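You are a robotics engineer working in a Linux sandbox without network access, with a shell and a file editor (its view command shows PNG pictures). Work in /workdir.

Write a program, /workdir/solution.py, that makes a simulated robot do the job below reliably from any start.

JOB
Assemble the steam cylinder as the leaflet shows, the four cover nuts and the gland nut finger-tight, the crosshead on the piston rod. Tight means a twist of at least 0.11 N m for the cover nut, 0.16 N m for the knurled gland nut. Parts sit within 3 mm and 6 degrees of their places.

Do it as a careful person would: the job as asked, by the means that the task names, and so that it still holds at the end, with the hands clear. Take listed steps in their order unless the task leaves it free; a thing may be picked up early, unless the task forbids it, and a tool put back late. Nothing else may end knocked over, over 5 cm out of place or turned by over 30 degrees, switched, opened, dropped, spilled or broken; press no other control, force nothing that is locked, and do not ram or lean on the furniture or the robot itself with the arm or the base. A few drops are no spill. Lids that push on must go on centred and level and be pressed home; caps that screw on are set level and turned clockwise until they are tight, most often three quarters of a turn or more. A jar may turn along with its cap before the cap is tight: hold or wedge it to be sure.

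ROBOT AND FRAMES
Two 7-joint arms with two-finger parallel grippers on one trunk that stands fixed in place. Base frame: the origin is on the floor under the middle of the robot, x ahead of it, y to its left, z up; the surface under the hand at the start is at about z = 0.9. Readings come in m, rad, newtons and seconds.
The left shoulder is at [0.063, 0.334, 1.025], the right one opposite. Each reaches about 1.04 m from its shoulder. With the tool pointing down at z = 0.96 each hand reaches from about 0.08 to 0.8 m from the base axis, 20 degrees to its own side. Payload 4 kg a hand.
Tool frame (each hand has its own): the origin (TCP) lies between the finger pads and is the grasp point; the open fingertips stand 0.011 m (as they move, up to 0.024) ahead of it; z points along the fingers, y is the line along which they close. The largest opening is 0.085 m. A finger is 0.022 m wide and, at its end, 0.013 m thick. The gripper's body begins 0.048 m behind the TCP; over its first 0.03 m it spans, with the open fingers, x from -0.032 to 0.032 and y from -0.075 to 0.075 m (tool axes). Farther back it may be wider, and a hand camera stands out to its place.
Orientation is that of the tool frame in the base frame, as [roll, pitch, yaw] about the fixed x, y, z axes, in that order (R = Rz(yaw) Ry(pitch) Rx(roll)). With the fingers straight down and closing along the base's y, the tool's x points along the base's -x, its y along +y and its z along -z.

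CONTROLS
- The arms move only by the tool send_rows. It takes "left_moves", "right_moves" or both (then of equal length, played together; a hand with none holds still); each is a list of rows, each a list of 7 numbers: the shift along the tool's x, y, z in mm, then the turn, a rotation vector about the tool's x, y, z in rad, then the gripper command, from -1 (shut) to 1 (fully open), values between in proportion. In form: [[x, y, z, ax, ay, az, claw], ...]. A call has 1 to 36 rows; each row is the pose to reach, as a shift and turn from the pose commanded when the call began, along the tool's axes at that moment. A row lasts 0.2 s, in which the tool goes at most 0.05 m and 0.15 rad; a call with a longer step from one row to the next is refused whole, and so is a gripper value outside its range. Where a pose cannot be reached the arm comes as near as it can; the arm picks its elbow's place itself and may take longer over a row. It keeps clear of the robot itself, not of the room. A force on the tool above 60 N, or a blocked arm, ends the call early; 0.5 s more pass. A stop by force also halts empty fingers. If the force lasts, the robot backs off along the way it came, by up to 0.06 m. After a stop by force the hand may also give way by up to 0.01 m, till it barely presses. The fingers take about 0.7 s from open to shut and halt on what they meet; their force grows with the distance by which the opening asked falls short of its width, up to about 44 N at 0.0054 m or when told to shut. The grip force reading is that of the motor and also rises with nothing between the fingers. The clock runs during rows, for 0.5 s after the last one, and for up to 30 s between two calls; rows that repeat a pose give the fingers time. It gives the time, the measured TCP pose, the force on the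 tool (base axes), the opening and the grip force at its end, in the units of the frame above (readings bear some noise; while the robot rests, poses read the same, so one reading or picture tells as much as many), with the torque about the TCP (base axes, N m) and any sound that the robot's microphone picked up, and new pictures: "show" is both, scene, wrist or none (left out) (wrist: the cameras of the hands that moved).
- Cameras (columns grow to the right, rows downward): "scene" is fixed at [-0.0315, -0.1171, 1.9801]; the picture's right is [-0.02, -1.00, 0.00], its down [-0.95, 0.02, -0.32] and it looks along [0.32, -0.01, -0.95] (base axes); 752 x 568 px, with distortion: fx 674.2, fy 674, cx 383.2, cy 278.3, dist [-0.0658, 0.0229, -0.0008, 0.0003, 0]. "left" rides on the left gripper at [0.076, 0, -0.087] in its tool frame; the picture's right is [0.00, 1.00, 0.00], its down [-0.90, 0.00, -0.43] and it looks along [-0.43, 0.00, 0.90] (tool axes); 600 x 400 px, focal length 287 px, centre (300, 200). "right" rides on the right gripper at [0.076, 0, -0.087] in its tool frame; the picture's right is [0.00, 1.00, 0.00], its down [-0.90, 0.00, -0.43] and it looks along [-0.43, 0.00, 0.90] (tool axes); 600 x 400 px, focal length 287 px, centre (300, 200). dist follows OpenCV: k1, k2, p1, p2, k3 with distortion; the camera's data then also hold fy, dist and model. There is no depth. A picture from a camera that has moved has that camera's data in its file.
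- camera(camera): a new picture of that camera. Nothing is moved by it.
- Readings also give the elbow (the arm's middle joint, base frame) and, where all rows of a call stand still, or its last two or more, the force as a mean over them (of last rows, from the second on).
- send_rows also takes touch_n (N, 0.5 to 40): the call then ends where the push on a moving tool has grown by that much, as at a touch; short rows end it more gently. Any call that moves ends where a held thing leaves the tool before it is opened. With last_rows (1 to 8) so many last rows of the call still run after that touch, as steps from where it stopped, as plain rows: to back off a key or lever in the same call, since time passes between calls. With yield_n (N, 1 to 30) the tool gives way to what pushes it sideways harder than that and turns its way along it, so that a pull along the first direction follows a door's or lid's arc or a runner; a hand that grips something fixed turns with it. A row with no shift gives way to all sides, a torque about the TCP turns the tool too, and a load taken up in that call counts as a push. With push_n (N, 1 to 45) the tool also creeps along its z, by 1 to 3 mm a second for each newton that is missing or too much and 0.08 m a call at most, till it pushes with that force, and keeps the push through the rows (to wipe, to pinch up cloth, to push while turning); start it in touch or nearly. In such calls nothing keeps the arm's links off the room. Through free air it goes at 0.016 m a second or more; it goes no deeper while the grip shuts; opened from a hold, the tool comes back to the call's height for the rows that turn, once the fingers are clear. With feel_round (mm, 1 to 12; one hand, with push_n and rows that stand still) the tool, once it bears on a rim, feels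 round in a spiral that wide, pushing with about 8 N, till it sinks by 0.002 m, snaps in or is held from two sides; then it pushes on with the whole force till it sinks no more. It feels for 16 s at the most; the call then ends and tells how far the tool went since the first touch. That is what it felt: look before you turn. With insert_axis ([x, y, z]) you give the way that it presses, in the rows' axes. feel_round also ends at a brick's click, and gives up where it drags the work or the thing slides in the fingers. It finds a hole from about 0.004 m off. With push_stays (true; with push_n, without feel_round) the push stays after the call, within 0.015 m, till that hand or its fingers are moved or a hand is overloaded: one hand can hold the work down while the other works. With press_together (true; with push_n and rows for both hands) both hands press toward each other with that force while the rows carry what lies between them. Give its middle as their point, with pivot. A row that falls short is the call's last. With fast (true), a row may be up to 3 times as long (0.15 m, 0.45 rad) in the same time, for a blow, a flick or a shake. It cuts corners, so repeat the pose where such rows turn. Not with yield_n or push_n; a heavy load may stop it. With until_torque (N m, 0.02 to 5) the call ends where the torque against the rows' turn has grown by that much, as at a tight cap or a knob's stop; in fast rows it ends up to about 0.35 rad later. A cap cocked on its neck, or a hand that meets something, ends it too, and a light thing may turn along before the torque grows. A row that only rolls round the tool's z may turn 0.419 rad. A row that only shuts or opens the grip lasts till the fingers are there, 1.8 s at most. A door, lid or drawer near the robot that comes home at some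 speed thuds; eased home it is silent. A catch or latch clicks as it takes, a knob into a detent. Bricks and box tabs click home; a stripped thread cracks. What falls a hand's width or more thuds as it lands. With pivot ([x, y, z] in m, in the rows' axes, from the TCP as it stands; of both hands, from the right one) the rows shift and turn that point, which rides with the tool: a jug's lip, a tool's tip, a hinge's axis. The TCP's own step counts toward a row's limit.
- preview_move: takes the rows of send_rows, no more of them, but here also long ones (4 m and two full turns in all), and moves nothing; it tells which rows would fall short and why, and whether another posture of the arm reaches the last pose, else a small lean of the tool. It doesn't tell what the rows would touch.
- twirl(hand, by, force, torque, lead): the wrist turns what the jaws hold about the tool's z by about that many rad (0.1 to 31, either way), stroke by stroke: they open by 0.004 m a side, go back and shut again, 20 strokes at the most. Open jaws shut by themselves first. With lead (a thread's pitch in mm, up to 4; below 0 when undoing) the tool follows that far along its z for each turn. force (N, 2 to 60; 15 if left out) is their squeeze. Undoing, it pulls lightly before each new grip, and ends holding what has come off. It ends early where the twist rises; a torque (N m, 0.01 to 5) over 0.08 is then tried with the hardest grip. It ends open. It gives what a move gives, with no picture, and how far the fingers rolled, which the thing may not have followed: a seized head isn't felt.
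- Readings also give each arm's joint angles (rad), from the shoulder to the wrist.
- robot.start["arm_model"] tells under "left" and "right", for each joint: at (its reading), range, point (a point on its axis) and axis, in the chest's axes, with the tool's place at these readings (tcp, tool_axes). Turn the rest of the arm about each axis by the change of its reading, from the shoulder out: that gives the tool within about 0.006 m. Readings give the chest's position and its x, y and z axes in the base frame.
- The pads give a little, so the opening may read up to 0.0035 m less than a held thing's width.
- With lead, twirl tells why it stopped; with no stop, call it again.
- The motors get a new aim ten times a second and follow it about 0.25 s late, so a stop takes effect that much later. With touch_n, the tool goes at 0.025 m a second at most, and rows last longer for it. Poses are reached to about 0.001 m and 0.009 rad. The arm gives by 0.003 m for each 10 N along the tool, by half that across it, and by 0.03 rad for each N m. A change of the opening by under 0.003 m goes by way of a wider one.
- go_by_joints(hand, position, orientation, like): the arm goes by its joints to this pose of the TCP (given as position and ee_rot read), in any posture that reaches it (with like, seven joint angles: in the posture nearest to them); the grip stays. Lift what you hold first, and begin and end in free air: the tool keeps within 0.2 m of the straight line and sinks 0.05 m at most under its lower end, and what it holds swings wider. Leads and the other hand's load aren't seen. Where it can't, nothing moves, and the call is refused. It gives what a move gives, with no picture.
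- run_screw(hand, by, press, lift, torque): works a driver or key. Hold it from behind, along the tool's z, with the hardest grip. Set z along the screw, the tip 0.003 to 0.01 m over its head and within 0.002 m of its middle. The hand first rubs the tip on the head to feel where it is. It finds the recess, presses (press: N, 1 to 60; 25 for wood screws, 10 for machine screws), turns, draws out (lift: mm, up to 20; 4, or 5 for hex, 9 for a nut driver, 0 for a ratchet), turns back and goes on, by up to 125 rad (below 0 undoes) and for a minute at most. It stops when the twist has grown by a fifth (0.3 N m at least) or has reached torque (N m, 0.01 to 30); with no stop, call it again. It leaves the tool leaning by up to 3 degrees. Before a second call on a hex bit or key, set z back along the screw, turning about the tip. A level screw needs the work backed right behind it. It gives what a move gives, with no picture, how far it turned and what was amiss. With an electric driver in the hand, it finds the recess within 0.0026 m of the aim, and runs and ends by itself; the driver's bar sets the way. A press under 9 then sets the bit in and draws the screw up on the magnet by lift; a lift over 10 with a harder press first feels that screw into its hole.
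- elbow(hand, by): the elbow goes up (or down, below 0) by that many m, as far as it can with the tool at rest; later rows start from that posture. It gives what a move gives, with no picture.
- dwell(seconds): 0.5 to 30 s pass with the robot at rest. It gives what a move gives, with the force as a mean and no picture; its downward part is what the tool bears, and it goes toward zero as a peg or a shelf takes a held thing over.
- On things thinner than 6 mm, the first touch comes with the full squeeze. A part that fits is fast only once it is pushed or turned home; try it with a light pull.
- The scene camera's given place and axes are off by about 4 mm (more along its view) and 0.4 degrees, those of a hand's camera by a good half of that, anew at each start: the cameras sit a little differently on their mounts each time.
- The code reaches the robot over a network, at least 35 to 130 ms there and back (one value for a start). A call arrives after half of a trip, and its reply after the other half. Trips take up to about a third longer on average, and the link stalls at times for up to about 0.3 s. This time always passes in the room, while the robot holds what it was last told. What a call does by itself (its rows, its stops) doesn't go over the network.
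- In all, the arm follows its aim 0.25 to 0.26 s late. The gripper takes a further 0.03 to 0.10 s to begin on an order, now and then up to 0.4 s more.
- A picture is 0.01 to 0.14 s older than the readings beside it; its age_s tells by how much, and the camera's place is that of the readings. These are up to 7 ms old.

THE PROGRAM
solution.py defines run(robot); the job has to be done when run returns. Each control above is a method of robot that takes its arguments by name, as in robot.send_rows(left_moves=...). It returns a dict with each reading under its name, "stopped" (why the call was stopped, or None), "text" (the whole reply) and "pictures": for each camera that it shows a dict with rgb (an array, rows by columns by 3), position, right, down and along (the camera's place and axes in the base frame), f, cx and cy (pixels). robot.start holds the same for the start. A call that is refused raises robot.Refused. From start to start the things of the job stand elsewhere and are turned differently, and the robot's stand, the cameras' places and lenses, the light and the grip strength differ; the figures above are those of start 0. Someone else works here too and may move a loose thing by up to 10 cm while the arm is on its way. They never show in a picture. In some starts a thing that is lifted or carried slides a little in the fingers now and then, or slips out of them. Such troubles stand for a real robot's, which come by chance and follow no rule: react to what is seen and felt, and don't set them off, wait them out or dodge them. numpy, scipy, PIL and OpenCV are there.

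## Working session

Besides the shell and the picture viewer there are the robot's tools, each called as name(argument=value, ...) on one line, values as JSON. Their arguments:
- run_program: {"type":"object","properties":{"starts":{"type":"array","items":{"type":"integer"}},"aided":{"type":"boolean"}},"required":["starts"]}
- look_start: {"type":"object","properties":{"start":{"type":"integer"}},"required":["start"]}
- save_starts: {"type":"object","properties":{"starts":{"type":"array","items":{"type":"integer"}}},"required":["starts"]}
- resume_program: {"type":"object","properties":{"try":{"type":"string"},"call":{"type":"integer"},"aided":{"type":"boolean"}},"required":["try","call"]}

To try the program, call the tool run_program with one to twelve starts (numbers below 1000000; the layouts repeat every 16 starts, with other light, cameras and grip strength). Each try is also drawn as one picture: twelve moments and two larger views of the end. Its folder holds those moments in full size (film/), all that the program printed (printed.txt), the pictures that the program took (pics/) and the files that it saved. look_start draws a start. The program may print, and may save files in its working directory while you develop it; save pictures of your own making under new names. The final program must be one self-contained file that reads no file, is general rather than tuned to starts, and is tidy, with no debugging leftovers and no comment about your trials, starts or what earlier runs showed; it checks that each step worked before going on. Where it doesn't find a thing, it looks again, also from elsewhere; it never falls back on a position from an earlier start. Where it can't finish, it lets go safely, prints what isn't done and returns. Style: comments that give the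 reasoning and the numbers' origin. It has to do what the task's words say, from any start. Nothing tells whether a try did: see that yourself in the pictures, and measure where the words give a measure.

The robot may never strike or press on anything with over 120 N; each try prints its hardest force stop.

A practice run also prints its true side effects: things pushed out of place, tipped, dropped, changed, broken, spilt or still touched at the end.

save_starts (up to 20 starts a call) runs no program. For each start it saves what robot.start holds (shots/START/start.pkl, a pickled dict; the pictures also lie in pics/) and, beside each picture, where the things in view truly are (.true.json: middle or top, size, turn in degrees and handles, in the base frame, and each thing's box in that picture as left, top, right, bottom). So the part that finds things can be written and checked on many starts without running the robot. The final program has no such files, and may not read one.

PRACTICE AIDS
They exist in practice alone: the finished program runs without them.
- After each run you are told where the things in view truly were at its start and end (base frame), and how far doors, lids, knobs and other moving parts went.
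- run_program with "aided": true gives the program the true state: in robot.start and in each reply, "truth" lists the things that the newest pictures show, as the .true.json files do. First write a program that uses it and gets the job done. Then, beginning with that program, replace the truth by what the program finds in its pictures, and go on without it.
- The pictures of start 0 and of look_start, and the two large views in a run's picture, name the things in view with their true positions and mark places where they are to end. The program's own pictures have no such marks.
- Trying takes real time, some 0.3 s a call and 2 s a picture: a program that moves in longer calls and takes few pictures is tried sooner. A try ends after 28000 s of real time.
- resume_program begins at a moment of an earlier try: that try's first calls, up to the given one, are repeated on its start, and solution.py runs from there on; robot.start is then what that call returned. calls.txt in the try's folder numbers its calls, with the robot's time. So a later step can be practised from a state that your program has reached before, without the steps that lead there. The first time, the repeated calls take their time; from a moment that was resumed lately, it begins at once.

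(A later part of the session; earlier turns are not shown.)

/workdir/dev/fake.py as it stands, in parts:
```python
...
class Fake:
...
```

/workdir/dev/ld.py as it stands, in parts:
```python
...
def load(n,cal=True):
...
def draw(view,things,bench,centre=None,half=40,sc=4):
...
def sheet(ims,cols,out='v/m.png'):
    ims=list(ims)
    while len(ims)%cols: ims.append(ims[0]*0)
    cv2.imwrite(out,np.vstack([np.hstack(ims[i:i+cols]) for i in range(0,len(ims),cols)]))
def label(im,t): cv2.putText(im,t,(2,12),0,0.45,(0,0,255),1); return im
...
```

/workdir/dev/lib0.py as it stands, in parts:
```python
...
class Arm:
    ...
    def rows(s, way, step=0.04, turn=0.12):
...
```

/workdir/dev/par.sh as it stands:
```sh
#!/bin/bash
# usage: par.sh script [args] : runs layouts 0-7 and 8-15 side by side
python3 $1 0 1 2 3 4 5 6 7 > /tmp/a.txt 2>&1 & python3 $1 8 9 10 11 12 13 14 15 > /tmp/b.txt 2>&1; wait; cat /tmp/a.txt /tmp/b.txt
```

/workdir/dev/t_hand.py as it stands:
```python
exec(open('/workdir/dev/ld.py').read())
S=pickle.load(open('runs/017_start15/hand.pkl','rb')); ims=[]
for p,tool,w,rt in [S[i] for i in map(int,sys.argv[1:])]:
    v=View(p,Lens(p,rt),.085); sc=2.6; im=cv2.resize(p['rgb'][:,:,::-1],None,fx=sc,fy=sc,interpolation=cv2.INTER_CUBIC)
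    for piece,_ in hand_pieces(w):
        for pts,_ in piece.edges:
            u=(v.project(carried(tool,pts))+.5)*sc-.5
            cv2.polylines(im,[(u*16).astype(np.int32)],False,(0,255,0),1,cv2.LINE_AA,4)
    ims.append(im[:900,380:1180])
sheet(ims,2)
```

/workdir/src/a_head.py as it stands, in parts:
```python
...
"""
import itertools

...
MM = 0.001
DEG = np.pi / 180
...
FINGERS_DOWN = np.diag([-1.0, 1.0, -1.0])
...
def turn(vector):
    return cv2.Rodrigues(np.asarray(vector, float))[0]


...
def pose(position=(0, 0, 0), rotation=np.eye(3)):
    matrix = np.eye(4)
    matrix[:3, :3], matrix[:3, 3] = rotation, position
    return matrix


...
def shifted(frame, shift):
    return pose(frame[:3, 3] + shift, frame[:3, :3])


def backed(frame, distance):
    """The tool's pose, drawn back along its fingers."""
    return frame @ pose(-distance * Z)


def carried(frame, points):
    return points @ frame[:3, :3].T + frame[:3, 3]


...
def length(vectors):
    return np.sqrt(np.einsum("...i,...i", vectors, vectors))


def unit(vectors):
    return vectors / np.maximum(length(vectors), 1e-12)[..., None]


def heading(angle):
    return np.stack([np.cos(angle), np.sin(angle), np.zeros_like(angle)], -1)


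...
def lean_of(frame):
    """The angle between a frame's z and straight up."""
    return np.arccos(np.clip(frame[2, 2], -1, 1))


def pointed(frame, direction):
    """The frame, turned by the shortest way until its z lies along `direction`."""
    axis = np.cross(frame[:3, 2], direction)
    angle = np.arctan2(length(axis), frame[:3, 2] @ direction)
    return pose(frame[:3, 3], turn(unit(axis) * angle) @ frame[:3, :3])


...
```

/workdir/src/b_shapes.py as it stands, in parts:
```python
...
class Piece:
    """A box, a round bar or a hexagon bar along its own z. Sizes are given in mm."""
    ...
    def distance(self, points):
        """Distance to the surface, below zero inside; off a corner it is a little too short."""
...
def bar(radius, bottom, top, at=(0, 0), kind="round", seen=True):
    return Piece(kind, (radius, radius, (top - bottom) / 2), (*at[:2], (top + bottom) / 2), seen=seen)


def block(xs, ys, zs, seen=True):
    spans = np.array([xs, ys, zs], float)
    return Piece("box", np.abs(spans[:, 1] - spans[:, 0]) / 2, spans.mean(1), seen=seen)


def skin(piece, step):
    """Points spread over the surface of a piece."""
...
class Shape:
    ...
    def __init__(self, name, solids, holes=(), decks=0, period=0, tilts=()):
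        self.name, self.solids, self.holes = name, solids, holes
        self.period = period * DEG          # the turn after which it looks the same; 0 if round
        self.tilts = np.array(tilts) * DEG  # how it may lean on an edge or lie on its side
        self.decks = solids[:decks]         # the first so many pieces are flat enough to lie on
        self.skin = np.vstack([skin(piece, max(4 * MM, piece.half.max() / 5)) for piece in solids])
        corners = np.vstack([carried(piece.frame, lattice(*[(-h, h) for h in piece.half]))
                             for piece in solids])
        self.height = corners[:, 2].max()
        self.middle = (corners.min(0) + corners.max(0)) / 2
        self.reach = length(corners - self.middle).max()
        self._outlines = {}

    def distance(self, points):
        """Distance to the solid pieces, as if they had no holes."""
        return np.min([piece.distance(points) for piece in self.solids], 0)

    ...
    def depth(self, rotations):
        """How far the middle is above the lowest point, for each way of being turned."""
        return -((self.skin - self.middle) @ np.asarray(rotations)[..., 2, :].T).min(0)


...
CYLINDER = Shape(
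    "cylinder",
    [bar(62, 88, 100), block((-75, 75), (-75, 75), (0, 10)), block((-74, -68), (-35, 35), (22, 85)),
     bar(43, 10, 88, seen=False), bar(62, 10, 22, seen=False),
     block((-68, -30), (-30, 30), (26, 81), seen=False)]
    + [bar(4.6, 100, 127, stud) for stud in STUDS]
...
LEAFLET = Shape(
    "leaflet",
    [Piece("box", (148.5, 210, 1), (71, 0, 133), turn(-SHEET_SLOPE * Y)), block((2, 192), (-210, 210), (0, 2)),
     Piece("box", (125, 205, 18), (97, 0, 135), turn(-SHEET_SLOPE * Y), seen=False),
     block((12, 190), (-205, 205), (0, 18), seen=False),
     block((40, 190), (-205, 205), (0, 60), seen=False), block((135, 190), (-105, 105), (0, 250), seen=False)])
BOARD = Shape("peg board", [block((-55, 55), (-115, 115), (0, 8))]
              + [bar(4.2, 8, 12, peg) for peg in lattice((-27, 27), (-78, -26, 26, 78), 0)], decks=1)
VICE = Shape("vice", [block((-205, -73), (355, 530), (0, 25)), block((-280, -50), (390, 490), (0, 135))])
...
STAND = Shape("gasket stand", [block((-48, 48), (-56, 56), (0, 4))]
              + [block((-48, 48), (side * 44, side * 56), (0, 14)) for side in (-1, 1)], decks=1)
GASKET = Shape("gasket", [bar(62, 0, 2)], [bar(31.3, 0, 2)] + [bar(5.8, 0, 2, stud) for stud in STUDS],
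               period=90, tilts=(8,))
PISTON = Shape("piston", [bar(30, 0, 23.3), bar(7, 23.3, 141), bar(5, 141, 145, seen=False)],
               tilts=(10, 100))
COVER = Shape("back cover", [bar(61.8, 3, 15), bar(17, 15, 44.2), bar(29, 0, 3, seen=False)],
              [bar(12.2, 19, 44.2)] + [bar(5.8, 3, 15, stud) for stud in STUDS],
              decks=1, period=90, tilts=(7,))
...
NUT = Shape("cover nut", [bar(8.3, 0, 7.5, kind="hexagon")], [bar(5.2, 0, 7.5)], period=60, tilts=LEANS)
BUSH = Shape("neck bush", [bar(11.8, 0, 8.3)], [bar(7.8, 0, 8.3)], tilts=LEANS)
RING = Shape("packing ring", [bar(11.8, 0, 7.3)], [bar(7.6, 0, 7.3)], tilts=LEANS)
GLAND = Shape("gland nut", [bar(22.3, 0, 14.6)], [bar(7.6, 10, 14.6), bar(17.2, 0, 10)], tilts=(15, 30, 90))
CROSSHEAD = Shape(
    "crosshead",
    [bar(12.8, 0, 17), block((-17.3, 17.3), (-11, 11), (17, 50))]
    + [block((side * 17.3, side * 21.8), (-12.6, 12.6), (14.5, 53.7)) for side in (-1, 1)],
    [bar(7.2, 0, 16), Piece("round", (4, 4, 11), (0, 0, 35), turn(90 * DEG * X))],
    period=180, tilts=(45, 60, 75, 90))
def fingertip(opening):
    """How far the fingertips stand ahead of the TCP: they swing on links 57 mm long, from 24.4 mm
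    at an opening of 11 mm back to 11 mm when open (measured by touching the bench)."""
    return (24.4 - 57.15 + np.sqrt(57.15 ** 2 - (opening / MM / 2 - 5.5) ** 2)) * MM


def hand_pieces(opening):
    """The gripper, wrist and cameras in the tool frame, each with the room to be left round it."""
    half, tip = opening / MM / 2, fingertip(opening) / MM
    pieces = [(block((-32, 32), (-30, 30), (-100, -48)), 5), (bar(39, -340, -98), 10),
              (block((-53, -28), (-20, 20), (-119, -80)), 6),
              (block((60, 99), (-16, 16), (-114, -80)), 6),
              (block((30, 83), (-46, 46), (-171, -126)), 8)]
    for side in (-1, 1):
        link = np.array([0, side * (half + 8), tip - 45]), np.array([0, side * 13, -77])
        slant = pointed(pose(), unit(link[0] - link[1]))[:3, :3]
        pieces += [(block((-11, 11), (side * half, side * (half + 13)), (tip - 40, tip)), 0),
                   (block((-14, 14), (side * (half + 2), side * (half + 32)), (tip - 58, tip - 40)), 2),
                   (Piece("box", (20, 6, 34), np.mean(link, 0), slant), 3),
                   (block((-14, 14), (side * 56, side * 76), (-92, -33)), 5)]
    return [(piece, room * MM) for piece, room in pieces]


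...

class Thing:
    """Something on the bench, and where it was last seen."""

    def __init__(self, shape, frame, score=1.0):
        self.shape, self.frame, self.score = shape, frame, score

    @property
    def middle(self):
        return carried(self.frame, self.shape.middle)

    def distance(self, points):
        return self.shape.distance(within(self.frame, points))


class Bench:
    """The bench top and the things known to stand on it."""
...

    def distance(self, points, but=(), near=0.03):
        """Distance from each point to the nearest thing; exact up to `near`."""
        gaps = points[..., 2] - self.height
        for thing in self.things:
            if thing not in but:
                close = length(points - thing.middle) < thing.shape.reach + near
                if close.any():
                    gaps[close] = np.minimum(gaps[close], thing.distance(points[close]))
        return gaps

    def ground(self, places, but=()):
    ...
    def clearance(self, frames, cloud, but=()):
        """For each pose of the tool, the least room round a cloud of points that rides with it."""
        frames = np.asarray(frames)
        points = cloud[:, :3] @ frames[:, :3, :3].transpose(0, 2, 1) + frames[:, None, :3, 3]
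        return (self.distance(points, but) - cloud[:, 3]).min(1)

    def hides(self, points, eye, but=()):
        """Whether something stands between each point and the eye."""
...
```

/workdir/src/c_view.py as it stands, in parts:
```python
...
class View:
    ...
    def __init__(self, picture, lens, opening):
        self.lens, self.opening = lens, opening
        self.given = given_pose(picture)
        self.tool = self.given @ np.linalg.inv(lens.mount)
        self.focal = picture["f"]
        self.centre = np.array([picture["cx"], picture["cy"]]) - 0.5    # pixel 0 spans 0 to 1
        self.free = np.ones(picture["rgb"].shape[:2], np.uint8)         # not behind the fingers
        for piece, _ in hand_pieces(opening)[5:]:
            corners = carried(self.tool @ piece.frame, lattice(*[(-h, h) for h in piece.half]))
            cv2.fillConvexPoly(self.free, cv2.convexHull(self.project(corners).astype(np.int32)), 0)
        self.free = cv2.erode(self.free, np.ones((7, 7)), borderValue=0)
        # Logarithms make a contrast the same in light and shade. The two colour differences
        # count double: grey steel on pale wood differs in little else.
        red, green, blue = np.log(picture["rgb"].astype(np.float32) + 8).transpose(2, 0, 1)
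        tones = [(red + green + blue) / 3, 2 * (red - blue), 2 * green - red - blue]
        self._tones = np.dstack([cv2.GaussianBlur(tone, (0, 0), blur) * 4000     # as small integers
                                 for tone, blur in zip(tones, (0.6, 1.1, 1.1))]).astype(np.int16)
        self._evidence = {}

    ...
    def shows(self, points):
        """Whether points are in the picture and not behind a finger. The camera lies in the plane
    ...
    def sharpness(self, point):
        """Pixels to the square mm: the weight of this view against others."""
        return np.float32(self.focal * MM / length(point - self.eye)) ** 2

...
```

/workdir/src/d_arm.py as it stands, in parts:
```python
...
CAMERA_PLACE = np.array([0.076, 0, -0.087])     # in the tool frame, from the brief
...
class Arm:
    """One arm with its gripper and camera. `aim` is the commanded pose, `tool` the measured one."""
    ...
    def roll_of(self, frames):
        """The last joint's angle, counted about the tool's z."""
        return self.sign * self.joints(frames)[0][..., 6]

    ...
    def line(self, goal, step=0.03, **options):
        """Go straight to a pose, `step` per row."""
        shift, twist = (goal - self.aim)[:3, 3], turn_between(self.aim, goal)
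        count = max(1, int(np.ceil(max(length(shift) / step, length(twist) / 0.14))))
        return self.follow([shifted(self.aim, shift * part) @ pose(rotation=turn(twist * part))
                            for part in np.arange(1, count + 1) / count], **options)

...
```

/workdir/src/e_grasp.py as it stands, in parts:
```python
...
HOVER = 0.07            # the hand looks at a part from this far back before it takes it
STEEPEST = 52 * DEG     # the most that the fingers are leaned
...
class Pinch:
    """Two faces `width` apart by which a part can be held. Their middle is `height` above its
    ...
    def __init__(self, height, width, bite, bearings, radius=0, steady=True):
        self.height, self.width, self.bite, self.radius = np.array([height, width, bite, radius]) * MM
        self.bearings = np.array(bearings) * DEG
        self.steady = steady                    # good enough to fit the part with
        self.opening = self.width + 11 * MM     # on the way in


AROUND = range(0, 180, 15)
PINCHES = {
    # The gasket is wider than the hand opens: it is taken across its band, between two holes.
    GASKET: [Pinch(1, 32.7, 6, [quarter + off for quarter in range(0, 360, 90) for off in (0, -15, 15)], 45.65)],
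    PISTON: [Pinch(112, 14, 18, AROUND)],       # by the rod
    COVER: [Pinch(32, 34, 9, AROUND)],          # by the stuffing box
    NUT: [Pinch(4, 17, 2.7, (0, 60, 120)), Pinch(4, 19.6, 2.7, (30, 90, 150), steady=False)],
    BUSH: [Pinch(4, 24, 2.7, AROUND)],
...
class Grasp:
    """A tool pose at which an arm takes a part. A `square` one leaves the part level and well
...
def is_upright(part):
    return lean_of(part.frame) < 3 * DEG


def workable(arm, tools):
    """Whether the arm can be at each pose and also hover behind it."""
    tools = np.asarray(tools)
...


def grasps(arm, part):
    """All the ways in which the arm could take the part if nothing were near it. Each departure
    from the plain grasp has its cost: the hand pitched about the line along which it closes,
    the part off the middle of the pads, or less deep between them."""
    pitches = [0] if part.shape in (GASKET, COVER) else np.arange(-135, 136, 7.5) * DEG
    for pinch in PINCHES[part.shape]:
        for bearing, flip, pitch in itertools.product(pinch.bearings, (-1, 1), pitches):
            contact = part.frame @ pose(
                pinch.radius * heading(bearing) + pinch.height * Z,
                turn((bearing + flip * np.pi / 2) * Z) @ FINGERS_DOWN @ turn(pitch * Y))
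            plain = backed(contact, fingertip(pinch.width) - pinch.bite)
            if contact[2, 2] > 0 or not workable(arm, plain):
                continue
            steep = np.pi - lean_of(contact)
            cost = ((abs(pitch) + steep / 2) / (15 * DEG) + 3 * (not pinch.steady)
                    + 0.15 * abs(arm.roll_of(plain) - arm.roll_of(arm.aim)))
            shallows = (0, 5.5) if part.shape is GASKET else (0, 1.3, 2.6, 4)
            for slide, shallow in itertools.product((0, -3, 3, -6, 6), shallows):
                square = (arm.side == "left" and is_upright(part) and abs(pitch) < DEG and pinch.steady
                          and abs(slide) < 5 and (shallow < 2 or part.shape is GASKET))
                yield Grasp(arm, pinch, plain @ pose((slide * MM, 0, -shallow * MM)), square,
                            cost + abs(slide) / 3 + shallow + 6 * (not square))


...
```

View /workdir/v/m.png

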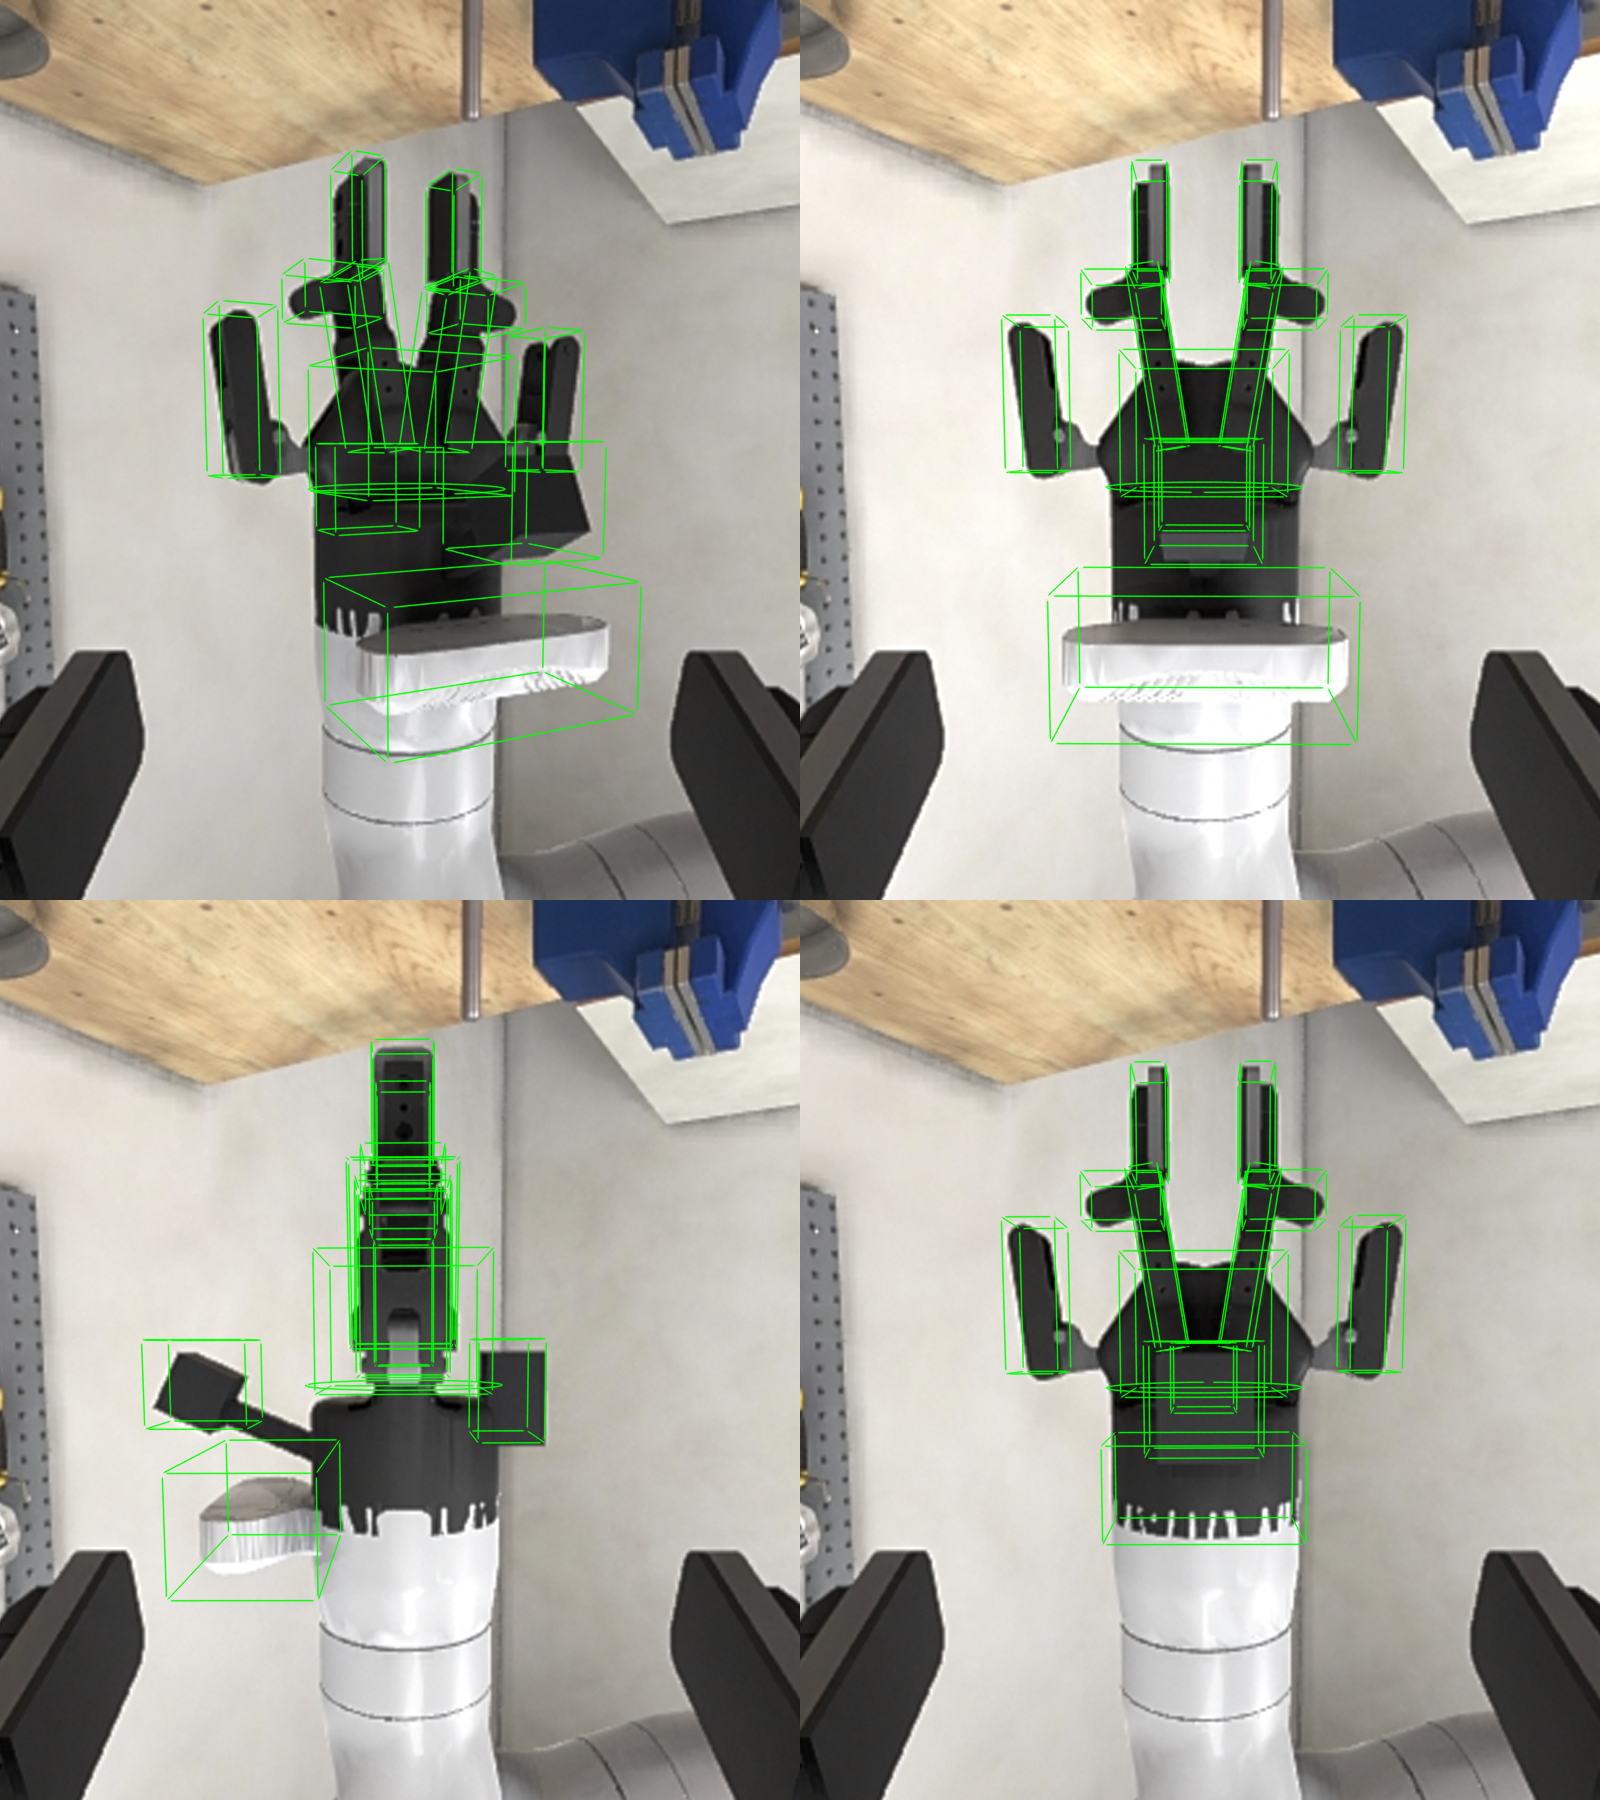

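```bash
cd /workdir; python3 - <<'E'
def sub(path,a,b,n=1):
    s=open(path).read(); assert s.count(a)>=1,(path,a); open(path,'w').write(s.replace(a,b,n))
s=open('src/b_shapes.py').read(); i=s.index('def hand_pieces'); j=s.index('class Thing')
s=s[:i]+'''def finger_pieces(opening):
    """The fingers with their knuckles and links, in the tool frame."""
    half, tip, pieces = opening / MM / 2, fingertip(opening) / MM, []
    for side in (-1, 1):
        link = np.array([0, side * (half + 8), tip - 45]), np.array([0, side * 13, -77])
        slant = pointed(pose(), unit(link[0] - link[1]))[:3, :3]
        pieces += [block((-11, 11), (side * half, side * (half + 13)), (tip - 40, tip)),
                   block((-14, 14), (side * (half + 2), side * (half + 32)), (tip - 58, tip - 41)),
                   Piece("box", (20, 6, 34), np.mean(link, 0), slant),
                   block((-14, 14), (side * 56, side * 76), (-92, -33))]
    return pieces


# The gripper's body widens toward the wrist; then come a box on its back and the two cameras.
HAND = [block((-25, 25), (-25, 25), (-62, -48)), block((-32, 32), (-38, 38), (-78, -62)), bar(38, -250, -78),
        bar(46, -350, -250), block((-52, -28), (-20, 20), (-118, -83)),
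        block((61, 96), (-16, 16), (-110, -84)), block((30, 72), (-46, 46), (-163, -136))]


@functools.lru_cache(16)
def hand_points(opening):
    """Points on the hand as rows of x, y, z and the room to leave round each. That grows from
    nothing at the fingertips, which must come close, to 2 mm for each 100 mm behind them."""
    points = np.vstack([skin(piece, 7 * MM) for piece in finger_pieces(opening)]
                       + [skin(piece, 12 * MM) for piece in HAND])
    return np.c_[points, 0.02 * (fingertip(opening) - points[:, 2])]


'''+s[j:]+'\n\n'
open('src/b_shapes.py','w').write(s)
sub('src/a_head.py','import itertools','import functools\nimport itertools')
sub('src/c_view.py','for piece, _ in hand_pieces(opening)[5:]:','for piece in finger_pieces(opening):')
sub('dev/t_hand.py','for piece,_ in hand_pieces(w)','for piece in finger_pieces(w)+HAND')
sub('src/e_grasp.py','Pinch(4, 19.6, 2.7, (30, 90, 150), steady=False)','Pinch(4, 19.6, 2.7, AROUND, steady=False)')
sub('src/e_grasp.py','self.width + 11 * MM     #','self.width + 9 * MM      #')
s=open('src/e_grasp.py').read(); i=s.index('def grasps'); 
s=s[:i]+'''def attitudes(arm, part):
    """The plain grasp along each bearing, and the same with the hand pitched about that line."""
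    pitches = [0] if part.shape in (GASKET, COVER) else np.arange(-135, 136, 7.5) * DEG
    for pinch in PINCHES[part.shape]:
        for bearing, flip, pitch in itertools.product(pinch.bearings, (-1, 1), pitches):
            contact = part.frame @ pose(
                pinch.radius * heading(bearing) + pinch.height * Z,
                turn((bearing + flip * np.pi / 2) * Z) @ FINGERS_DOWN @ turn(pitch * Y))
            tool, steep = backed(contact, fingertip(pinch.width) - pinch.bite), np.pi - lean_of(contact)
            if steep < STEEPEST and workable(arm, tool):
                square = arm.side == "left" and is_upright(part) and abs(pitch) < DEG and pinch.steady
                swing = abs(arm.roll_of(tool) - arm.roll_of(arm.aim))
                yield Grasp(arm, pinch, tool, square,
                            (abs(pitch) + steep / 2) / (15 * DEG) + 0.15 * swing + 2 * (not pinch.steady))


def variants(plain):
    """The grasp with the part off the middle of the pads, or less deep between them."""
    least_bite = 0.5 * MM if plain.pinch.radius else plain.pinch.bite - 4 * MM     # the gasket is thin
    for slide, shallow in itertools.product(np.array([0, -3, 3, -6, 6]) * MM,
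                                            np.linspace(0, plain.pinch.bite - least_bite, 4)):
        square = plain.square and abs(slide) < 5 * MM and (shallow < 2 * MM or plain.pinch.radius > 0)
        yield Grasp(plain.arm, plain.pinch, plain.tool @ pose((slide, 0, -shallow)), square,
                    plain.cost + (abs(slide) / 3 + shallow) / MM + 6 * (not square))


def side_room(tool, cloud, bench, but):
    """How far, 4, 2 or 1 mm, the hand may be off sideways on its way in to a pose; else 0."""
    for room in (4 * MM, 2 * MM, MM):
        if all(bench.clearance([shifted(backed(tool, back), room * side) for side in (X, -X, Y, -Y)],
                               cloud, but).min() > 0.3 * MM for back in (0, 0.008, 0.02, 0.04, HOVER)):
            return room
    return 0


def best_grasp(arms, part, bench, only_square=False):
    """The cheapest grasp with room for the hand, open and shut, and with the part in view; or None.
    A unit of cost is 15 degrees of pitch, 3 mm off the pads' middle or 1 mm less depth."""
    best = None
    for plain in sorted((plain for arm in arms for plain in attitudes(arm, part)
                         if plain.square or not only_square), key=lambda plain: plain.cost):
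        cloud = np.vstack([hand_points(plain.pinch.opening), hand_points(plain.pinch.width)])
        options = [grasp for grasp in variants(plain) if (grasp.square or not only_square)
                   and (best is None or grasp.cost < best.cost)]
        if not options or bench.clearance([backed(plain.tool, 4 * MM)], cloud, [part])[0] < -6 * MM:
            continue
        eye = carried(backed(plain.tool, HOVER), CAMERA_PLACE)
        hidden = bench.hides(carried(part.frame, part.shape.skin[::11]), eye, [part]).mean()
        for grasp in sorted(options, key=lambda grasp: grasp.cost):
            grasp.cost += 8 * hidden
            if (best is None or grasp.cost < best.cost) and workable(grasp.arm, grasp.tool) and bench.clearance(
                    [grasp.tool], cloud, [part])[0] > 0.7 * MM:
                room = side_room(grasp.tool, cloud, bench, [part])
                grasp.cost += 8 * MM / room - 2 if room else np.inf
                if grasp.cost < (best.cost if best else np.inf):
                    best = grasp
    return best


'''
open('src/e_grasp.py','w').write(s)
E
python3 dev/t_hand.py 0 1 2 5; time bash dev/par.sh dev/t_grasp.py
```

```text
 0 . | lS piston[114, -90] T0 c1.7 pitch0 lean0 x-3 bite18.0 w14 3s| . r . . r . . | l ring[17, -77] T45 c11.5 pitch30 lean15 x-0 bite0.0 w24 8s| r r
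 1 . . . | l nut[-114, 5] T0 c8.0 pitch0 lean0 x0 bite2.7 w20 2s| | lS nut[-29, -239] T0 c3.2 pitch0 lean0 x3 bite2.7 w17 2s| . . . . . r r
 2 . . . . | r nut[-152, -505] T0 c8.1 pitch7 lean7 x0 bite1.4 w17 1s| . | l nut[13, -78] T59 c15.3 pitch38 lean23 x0 bite-1.3 w20 10s| r . . r | r crosshead[-41, -182] T57 c9.7 pitch52 lean5 x-0 bite10.0 w22 1s|
 3 . . . . | l nut[92, -107] T0 c10.8 pitch8 lean7 x-0 bite1.4 w20 5s| | r nut[-32, -305] T0 c9.0 pitch0 lean0 x3 bite2.7 w20 6s| . . . . r r
 4 . . . | r nut[-32, -280] T0 c13.5 pitch7 lean7 x6 bite0.0 w20 28s| . . . . r . r r
 5 . . . r | r nut[-67, 67] T0 c9.0 pitch7 lean8 x-6 bite2.7 w17 5s| r | r nut[-32, -235] T0 c10.0 pitch0 lean0 x6 bite2.7 w20 8s| . r . r r
 6 . . . r | l nut[-3, -73] T0 c11.1 pitch15 lean15 x-6 bite1.4 w17 9s| | lS nut[-112, -294] T0 c3.4 pitch0 lean0 x3 bite2.7 w17 4s| . . r . r r
 7 . . . . . . . | l bush[25, -73] T0 c11.8 pitch15 lean15 x-6 bite2.7 w24 9s| . . r .
 8 . . . r . . . . r r r r
 9 . . . | r nut[-34, -308] T0 c12.0 pitch0 lean0 x6 bite2.7 w20 16s| . | r nut[-37, -233] T26 c8.7 pitch15 lean11 x0 bite1.4 w17 1s| | l nut[-9, 72] T0 c13.1 pitch15 lean15 x-6 bite1.4 w20 7s| | lS bush[-111, -24] T0 c3.7 pitch0 lean0 x-3 bite2.7 w24 3s| . . r .
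10 . . . . r | l nut[98, -1] T0 c10.5 pitch7 lean8 x0 bite1.4 w20 4s| | l nut[-68, -124] T46 c13.4 pitch38 lean9 x-3 bite1.4 w20 6s| . . r r .
11 . . . . | l nut[78, -119] T0 c13.9 pitch15 lean15 x3 bite0.0 w17 7s| | l nut[89, -63] T0 c10.5 pitch0 lean0 x-6 bite2.7 w17 6s| | r nut[-128, -357] T46 c14.7 pitch38 lean11 x-3 bite0.0 w20 12s| | NONE neck bush [32, -71] 11s . . r r
12 . . . r . . | l nut[62, -38] T0 c13.9 pitch15 lean15 x-6 bite-1.3 w17 8s| r . . r r
13 . . . r | NONE cover nut [35, 67] 8s r | NONE cover nut [62, -79] 6s . . . r r
14 . . . . . | l nut[-97, -20] T0 c10.1 pitch7 lean8 x0 bite1.4 w20 10s| . . | lS ring[-57, -91] T0 c7.2 pitch0 lean0 x-3 bite2.7 w24 2s| . r | l crosshead[142, -92] T0 c7.4 pitch8 lean8 x-0 bite10.0 w22 3s|
15 . . . . . r . . . r r | r crosshead[-80, -366] T90 c11.8 pitch82 lean7 x0 bite10.0 w44 0s|
real	2m59.693s
user	5m52.642s
sys	0m2.912s
```

View /workdir/v/m.png

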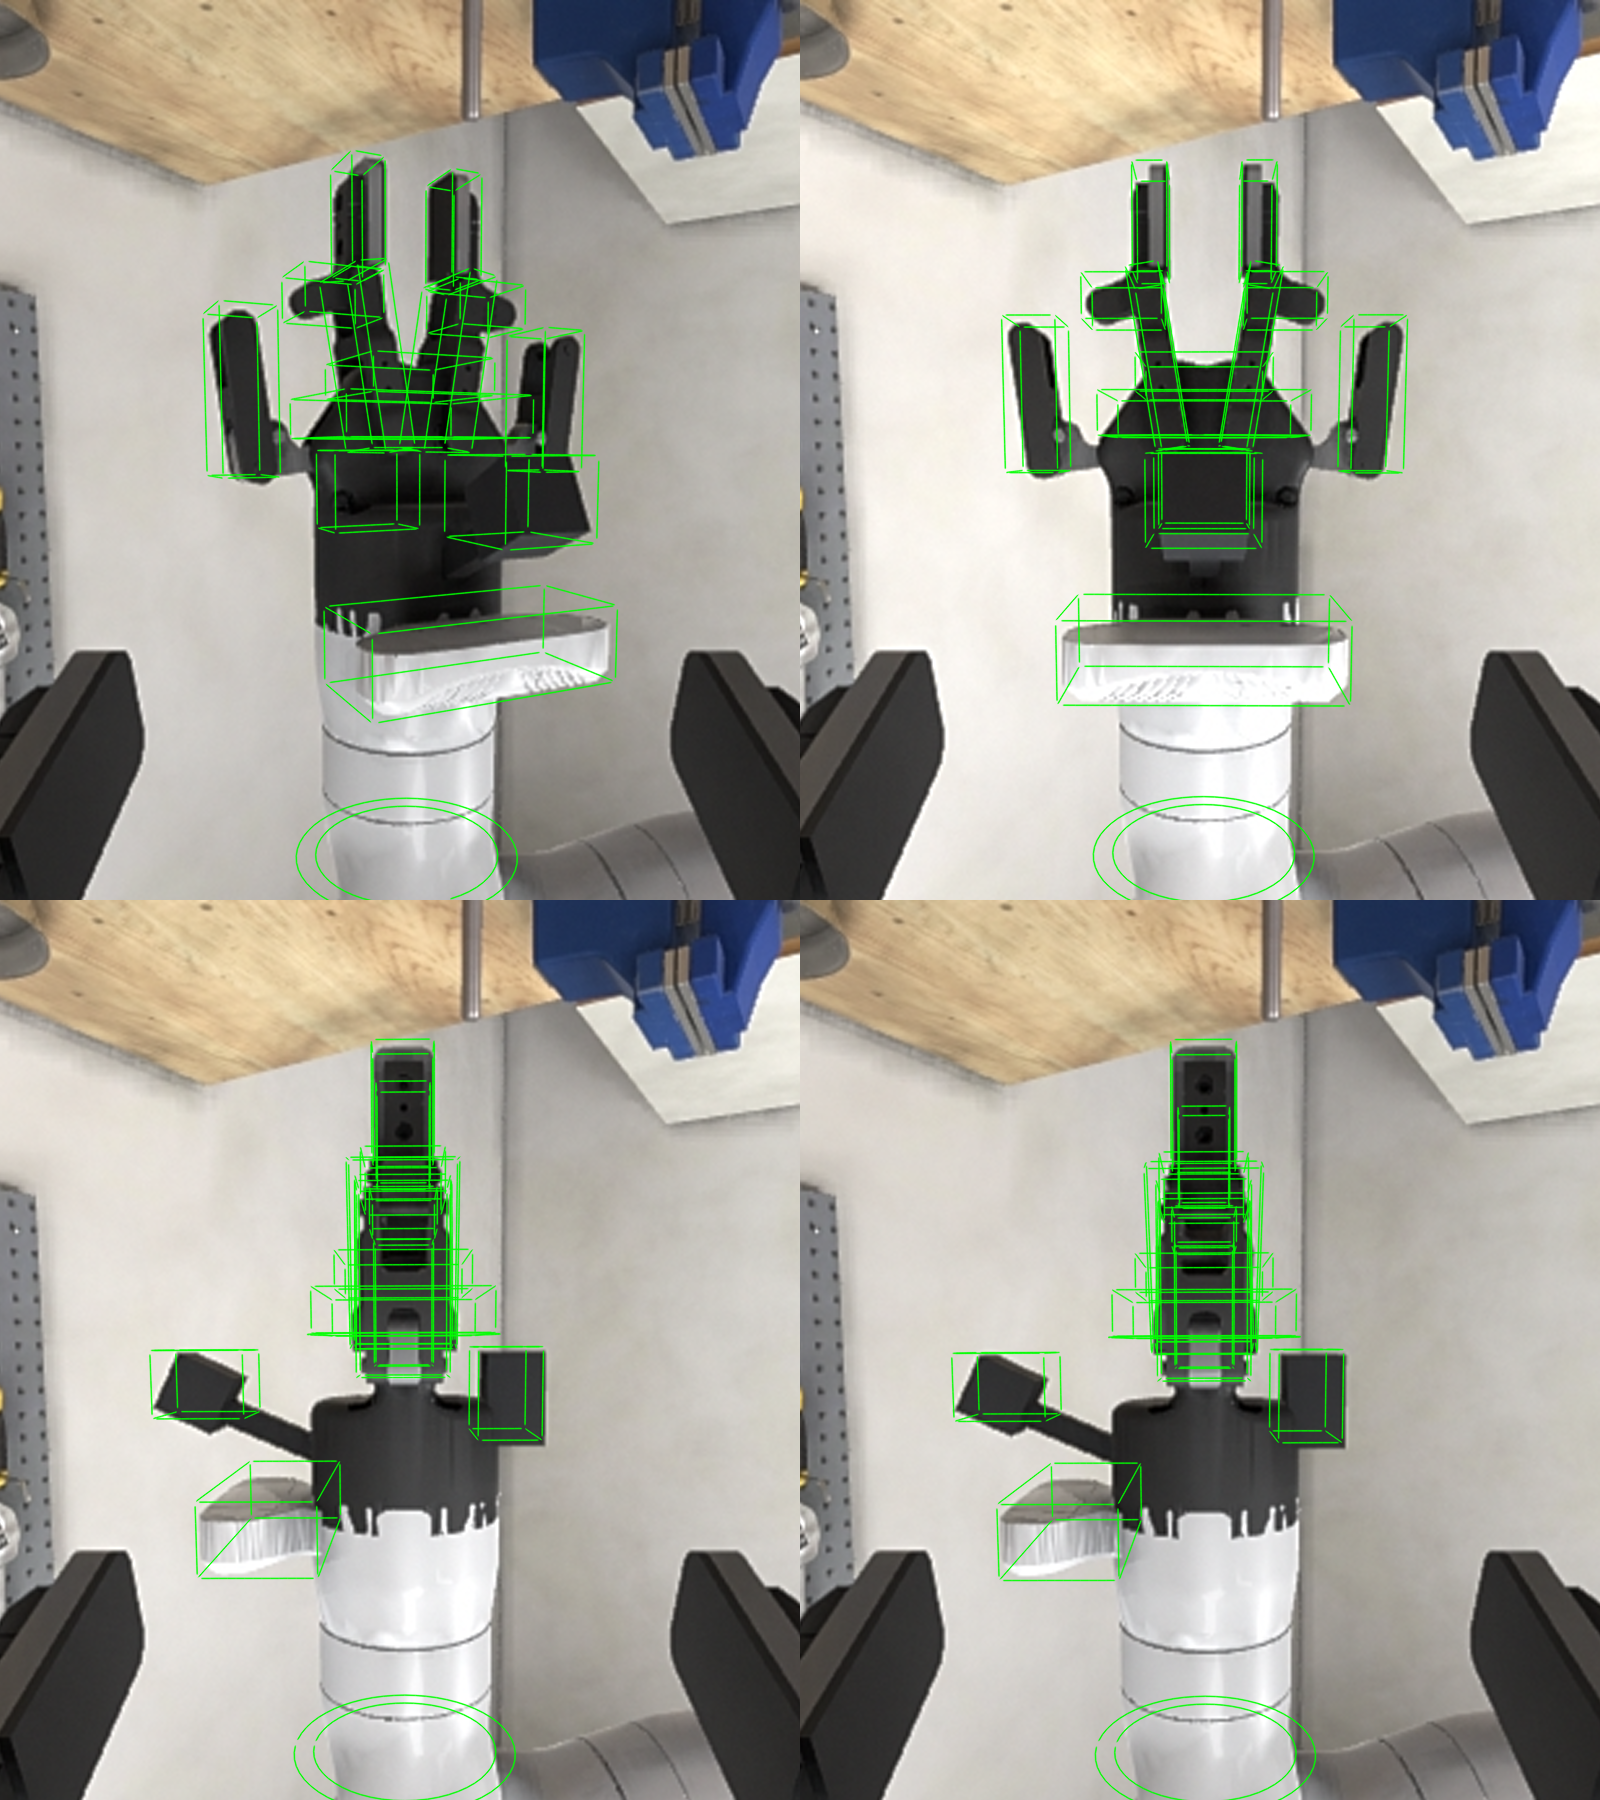

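```bash
cd /workdir; cat > dev/t_crop.py <<'E'
exec(open('/workdir/dev/ld.py').read())
ALL={s.name:s for s in(CYLINDER,LEAFLET,BOARD,VICE,STAND,GASKET,PISTON,COVER,NUT,BUSH,RING,GLAND,CROSSHEAD)}
ims=[]
for n,dx,dy in eval(sys.argv[1]):
    V,C,T,lens=load(n); b=Bench(); b.things=[Thing(ALL[nm],f) for nm,f in pickle.load(open(f'data/{n}/things.pkl','rb'))]
    P=C+[dx/1000,dy/1000,.012]
    W=sorted([v for v in V if v.shows(P) and not b.hides((P+.005*Z)[None],v.eye)[0]],key=lambda v:-v.sharpness(P))[:3]
    for v in W: ims.append(label(draw(v,[],b,P,half=65,sc=3.5),f'{n} {dx} {dy}'))
sheet(ims,3)
E
python3 dev/t_crop.py "[(11,32,-71),(13,35,67),(13,62,-79)]"
```

```text
(no output)
```

View /workdir/v/m.png

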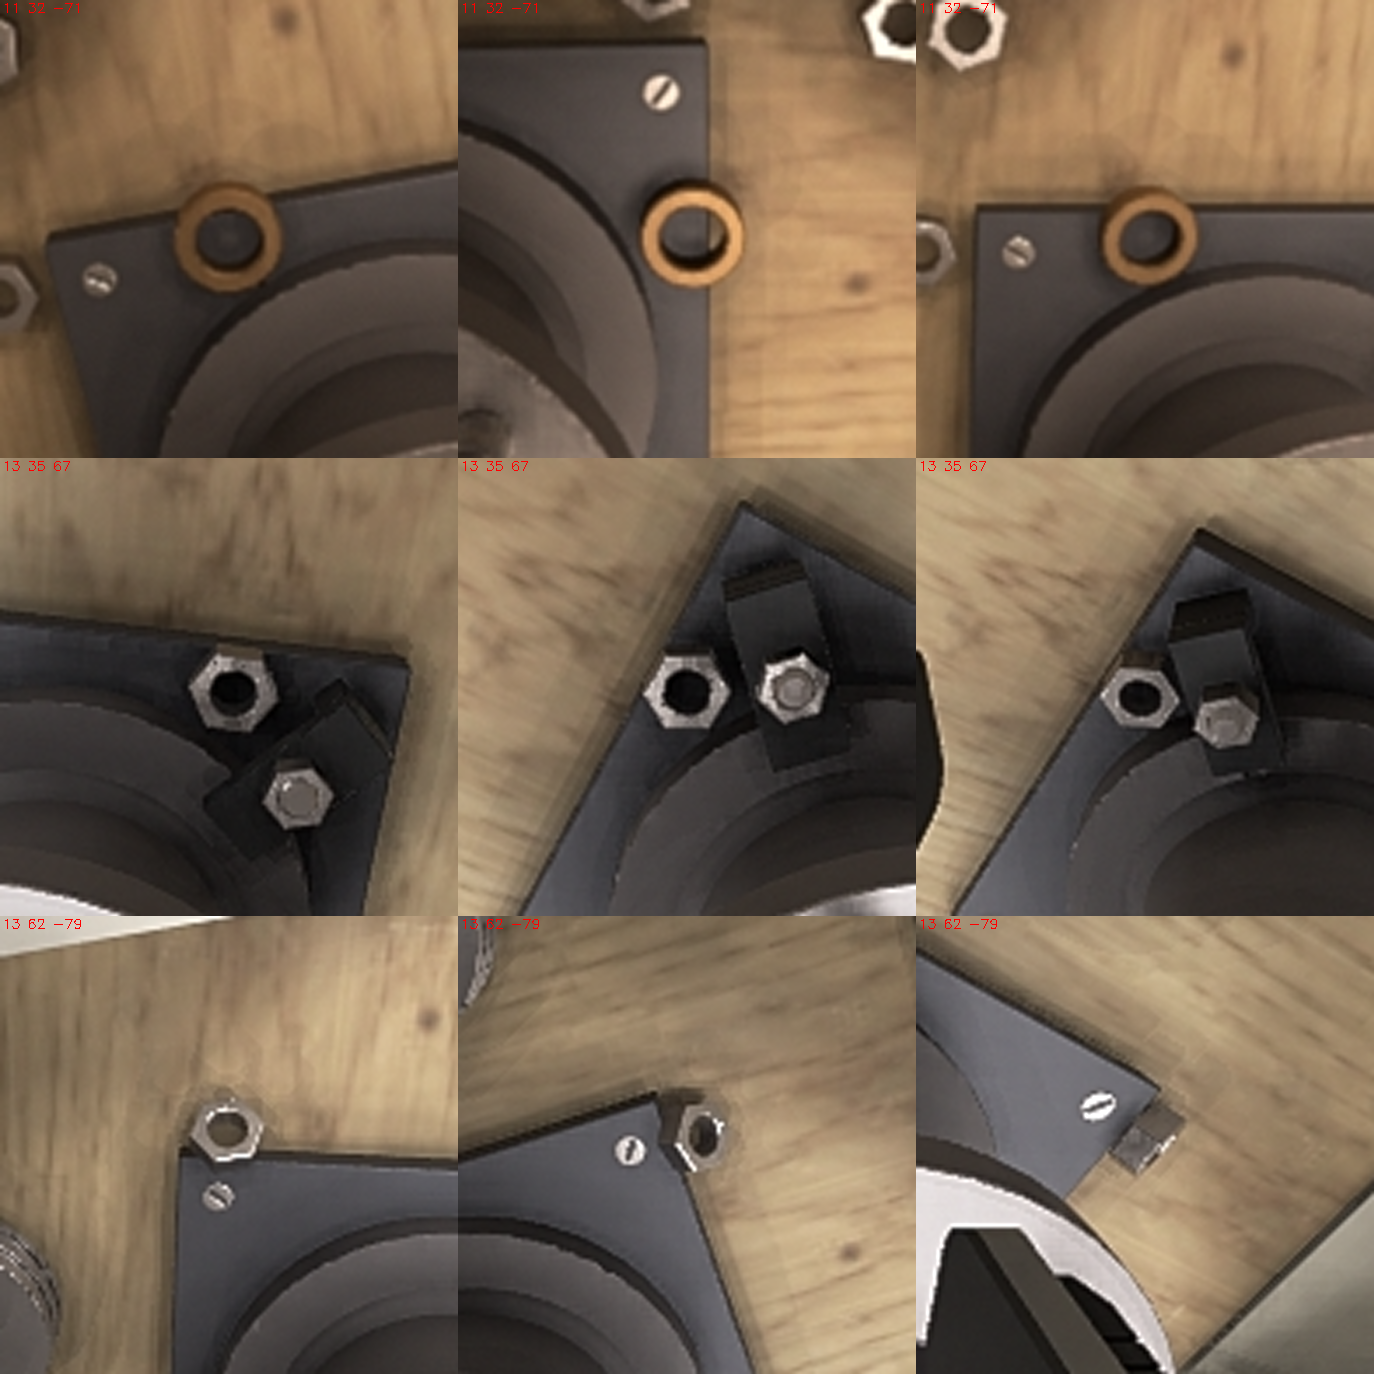

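```bash
cd /workdir; python3 - <<'E'
def sub(path,a,b,n=1):
    s=open(path).read(); assert s.count(a)>=1,(path,a); open(path,'w').write(s.replace(a,b,n))
sub('src/b_shapes.py','''        self.reach = length(corners - self.middle).max()
''','''        self.half = corners.max(0) - self.middle
        self.reach = length(corners - self.middle).max()
''')
sub('src/b_shapes.py','''        for thing in self.things:
            if thing not in but:
                close = length(points - thing.middle) < thing.shape.reach + near
                if close.any():
                    gaps[close] = np.minimum(gaps[close], thing.distance(points[close]))
        return gaps
''','''        rows = np.ascontiguousarray(points.reshape(-1, 3).T)
        low, high = rows.min(1, initial=np.inf), rows.max(1, initial=-np.inf)
        for thing in self.things:
            middle, half = thing.middle, np.abs(thing.frame[:3, :3]) @ thing.shape.half + near
            if thing not in but and (low < middle + half).all() and (high > middle - half).all():
                close = (np.abs(rows - middle[:, None]) < half[:, None]).all(0).reshape(gaps.shape)
                gaps[close] = np.minimum(gaps[close], thing.distance(points[close]))
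        return gaps
''')
sub('src/b_shapes.py','def distance(self, points, but=(), near=0.03):','def distance(self, points, but=(), near=0.02):')
sub('src/b_shapes.py','''@functools.lru_cache(16)
def hand_points(opening):
    """Points on the hand as rows of x, y, z and the room to leave round each. That grows from
    nothing at the fingertips, which must come close, to 2 mm for each 100 mm behind them."""
    points = np.vstack([skin(piece, 7 * MM) for piece in finger_pieces(opening)]
                       + [skin(piece, 12 * MM) for piece in HAND])
    return np.c_[points, 0.02 * (fingertip(opening) - points[:, 2])]
''','''@functools.lru_cache(16)
def hand_points(opening, shut=None):
    """Points on the hand, and on its fingers when `shut`, as rows of x, y, z and the room to leave.
    That grows from nothing at the tips, which must come close, by 2 mm for each 100 mm behind them."""
    fingers = finger_pieces(opening) + (finger_pieces(shut)[::4] if shut is not None else [])
    points = np.vstack([skin(piece, 12 * MM if number % 4 else 6.5 * MM) for number, piece in enumerate(fingers[:8])]
                       + [skin(piece, 6.5 * MM) for piece in fingers[8:]]
                       + [skin(piece, max(12 * MM, piece.half.max() / 4)) for piece in HAND])
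    return np.c_[points, 0.02 * (fingertip(opening) - points[:, 2])]
''')
sub('src/e_grasp.py','np.vstack([hand_points(plain.pinch.opening), hand_points(plain.pinch.width)])','hand_points(plain.pinch.opening, plain.pinch.width)')
E
cat > dev/t_grasp2.py <<'E'
exec(open('/workdir/dev/ld.py').read())
sys.path.insert(0,'dev'); from fake import Fake
ALL={s.name:s for s in(CYLINDER,LEAFLET,BOARD,VICE,STAND,GASKET,PISTON,COVER,NUT,BUSH,RING,GLAND,CROSSHEAD)}
for n in map(int,sys.argv[1:]):
    r=Fake(n); b=Bench(); L,R=Arm(r,'left',b),Arm(r,'right',b)
    b.things=[Thing(ALL[nm],f) for nm,f in pickle.load(open(f'data/{n}/things.pkl','rb'))]; C=b.things[0].frame
    res={}; t=time.time()
    for sh in (None,PISTON,COVER):
        for p in b.things:
            if p.shape is sh: p.frame=shifted(C,{GASKET:.1,COVER:.098,PISTON:.022}[sh]*Z)
        for p in b.things[7:]:
            rel=((p.frame-C)[:2,3]*1000).round().astype(int)
            if length(rel)<190:
                g=best_grasp([L,R],p,b); res.setdefault(f'{p.shape.name.split()[-1]}{rel.tolist()}',[]).append(round(g.cost) if g else 99)
    print(n,{k:v for k,v in res.items() if max(v)>4},round(time.time()-t),flush=True)
print(len(hand_points(.03,.02)))
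E
time bash dev/par.sh dev/t_grasp2.py
```

```text
0 {'ring[17, -77]': [11, 11, 11]} 27
1 {'bush[16, -103]': [0, 0, 10], 'nut[-114, 5]': [8, 8, 9]} 26
2 {'crosshead[-41, -182]': [10, 10, 10], 'nut[13, -78]': [15, 15, 15]} 25
3 {'nut[-5, -110]': [0, 0, 10], 'nut[92, -107]': [11, 11, 11]} 23
4 {'ring[22, -109]': [0, 0, 17]} 28
5 {'nut[-67, 67]': [9, 9, 9]} 14
6 {'nut[-3, -73]': [11, 11, 11]} 22
7 {'bush[25, -73]': [12, 12, 12], 'nut[-25, -108]': [1, 1, 8]} 28
1790
8 {'bush[32, 107]': [1, 1, 8]} 20
9 {'bush[-111, -24]': [4, 4, 10], 'nut[19, -113]': [1, 1, 8], 'nut[-9, 72]': [13, 13, 13]} 37
10 {'nut[5, -111]': [0, 0, 10], 'nut[98, -1]': [9, 9, 12], 'nut[-68, -124]': [13, 13, 13]} 30
11 {'bush[32, -71]': [21, 99, 99], 'nut[78, -119]': [14, 14, 19], 'nut[89, -63]': [11, 11, 12]} 63
12 {'nut[62, -38]': [14, 14, 14]} 28
13 {'nut[35, 67]': [99, 99, 99], 'nut[62, -79]': [99, 99, 99]} 26
14 {'crosshead[142, -92]': [7, 7, 7], 'ring[-57, -91]': [7, 7, 10], 'nut[-97, -20]': [10, 10, 10]} 19
15 {'ring[-110, 22]': [0, 0, 8], 'ring[152, -96]': [7, 7, 7], 'bush[28, -103]': [0, 0, 16]} 16
1790
real	4m0.773s
user	6m46.649s
sys	0m0.521s
```

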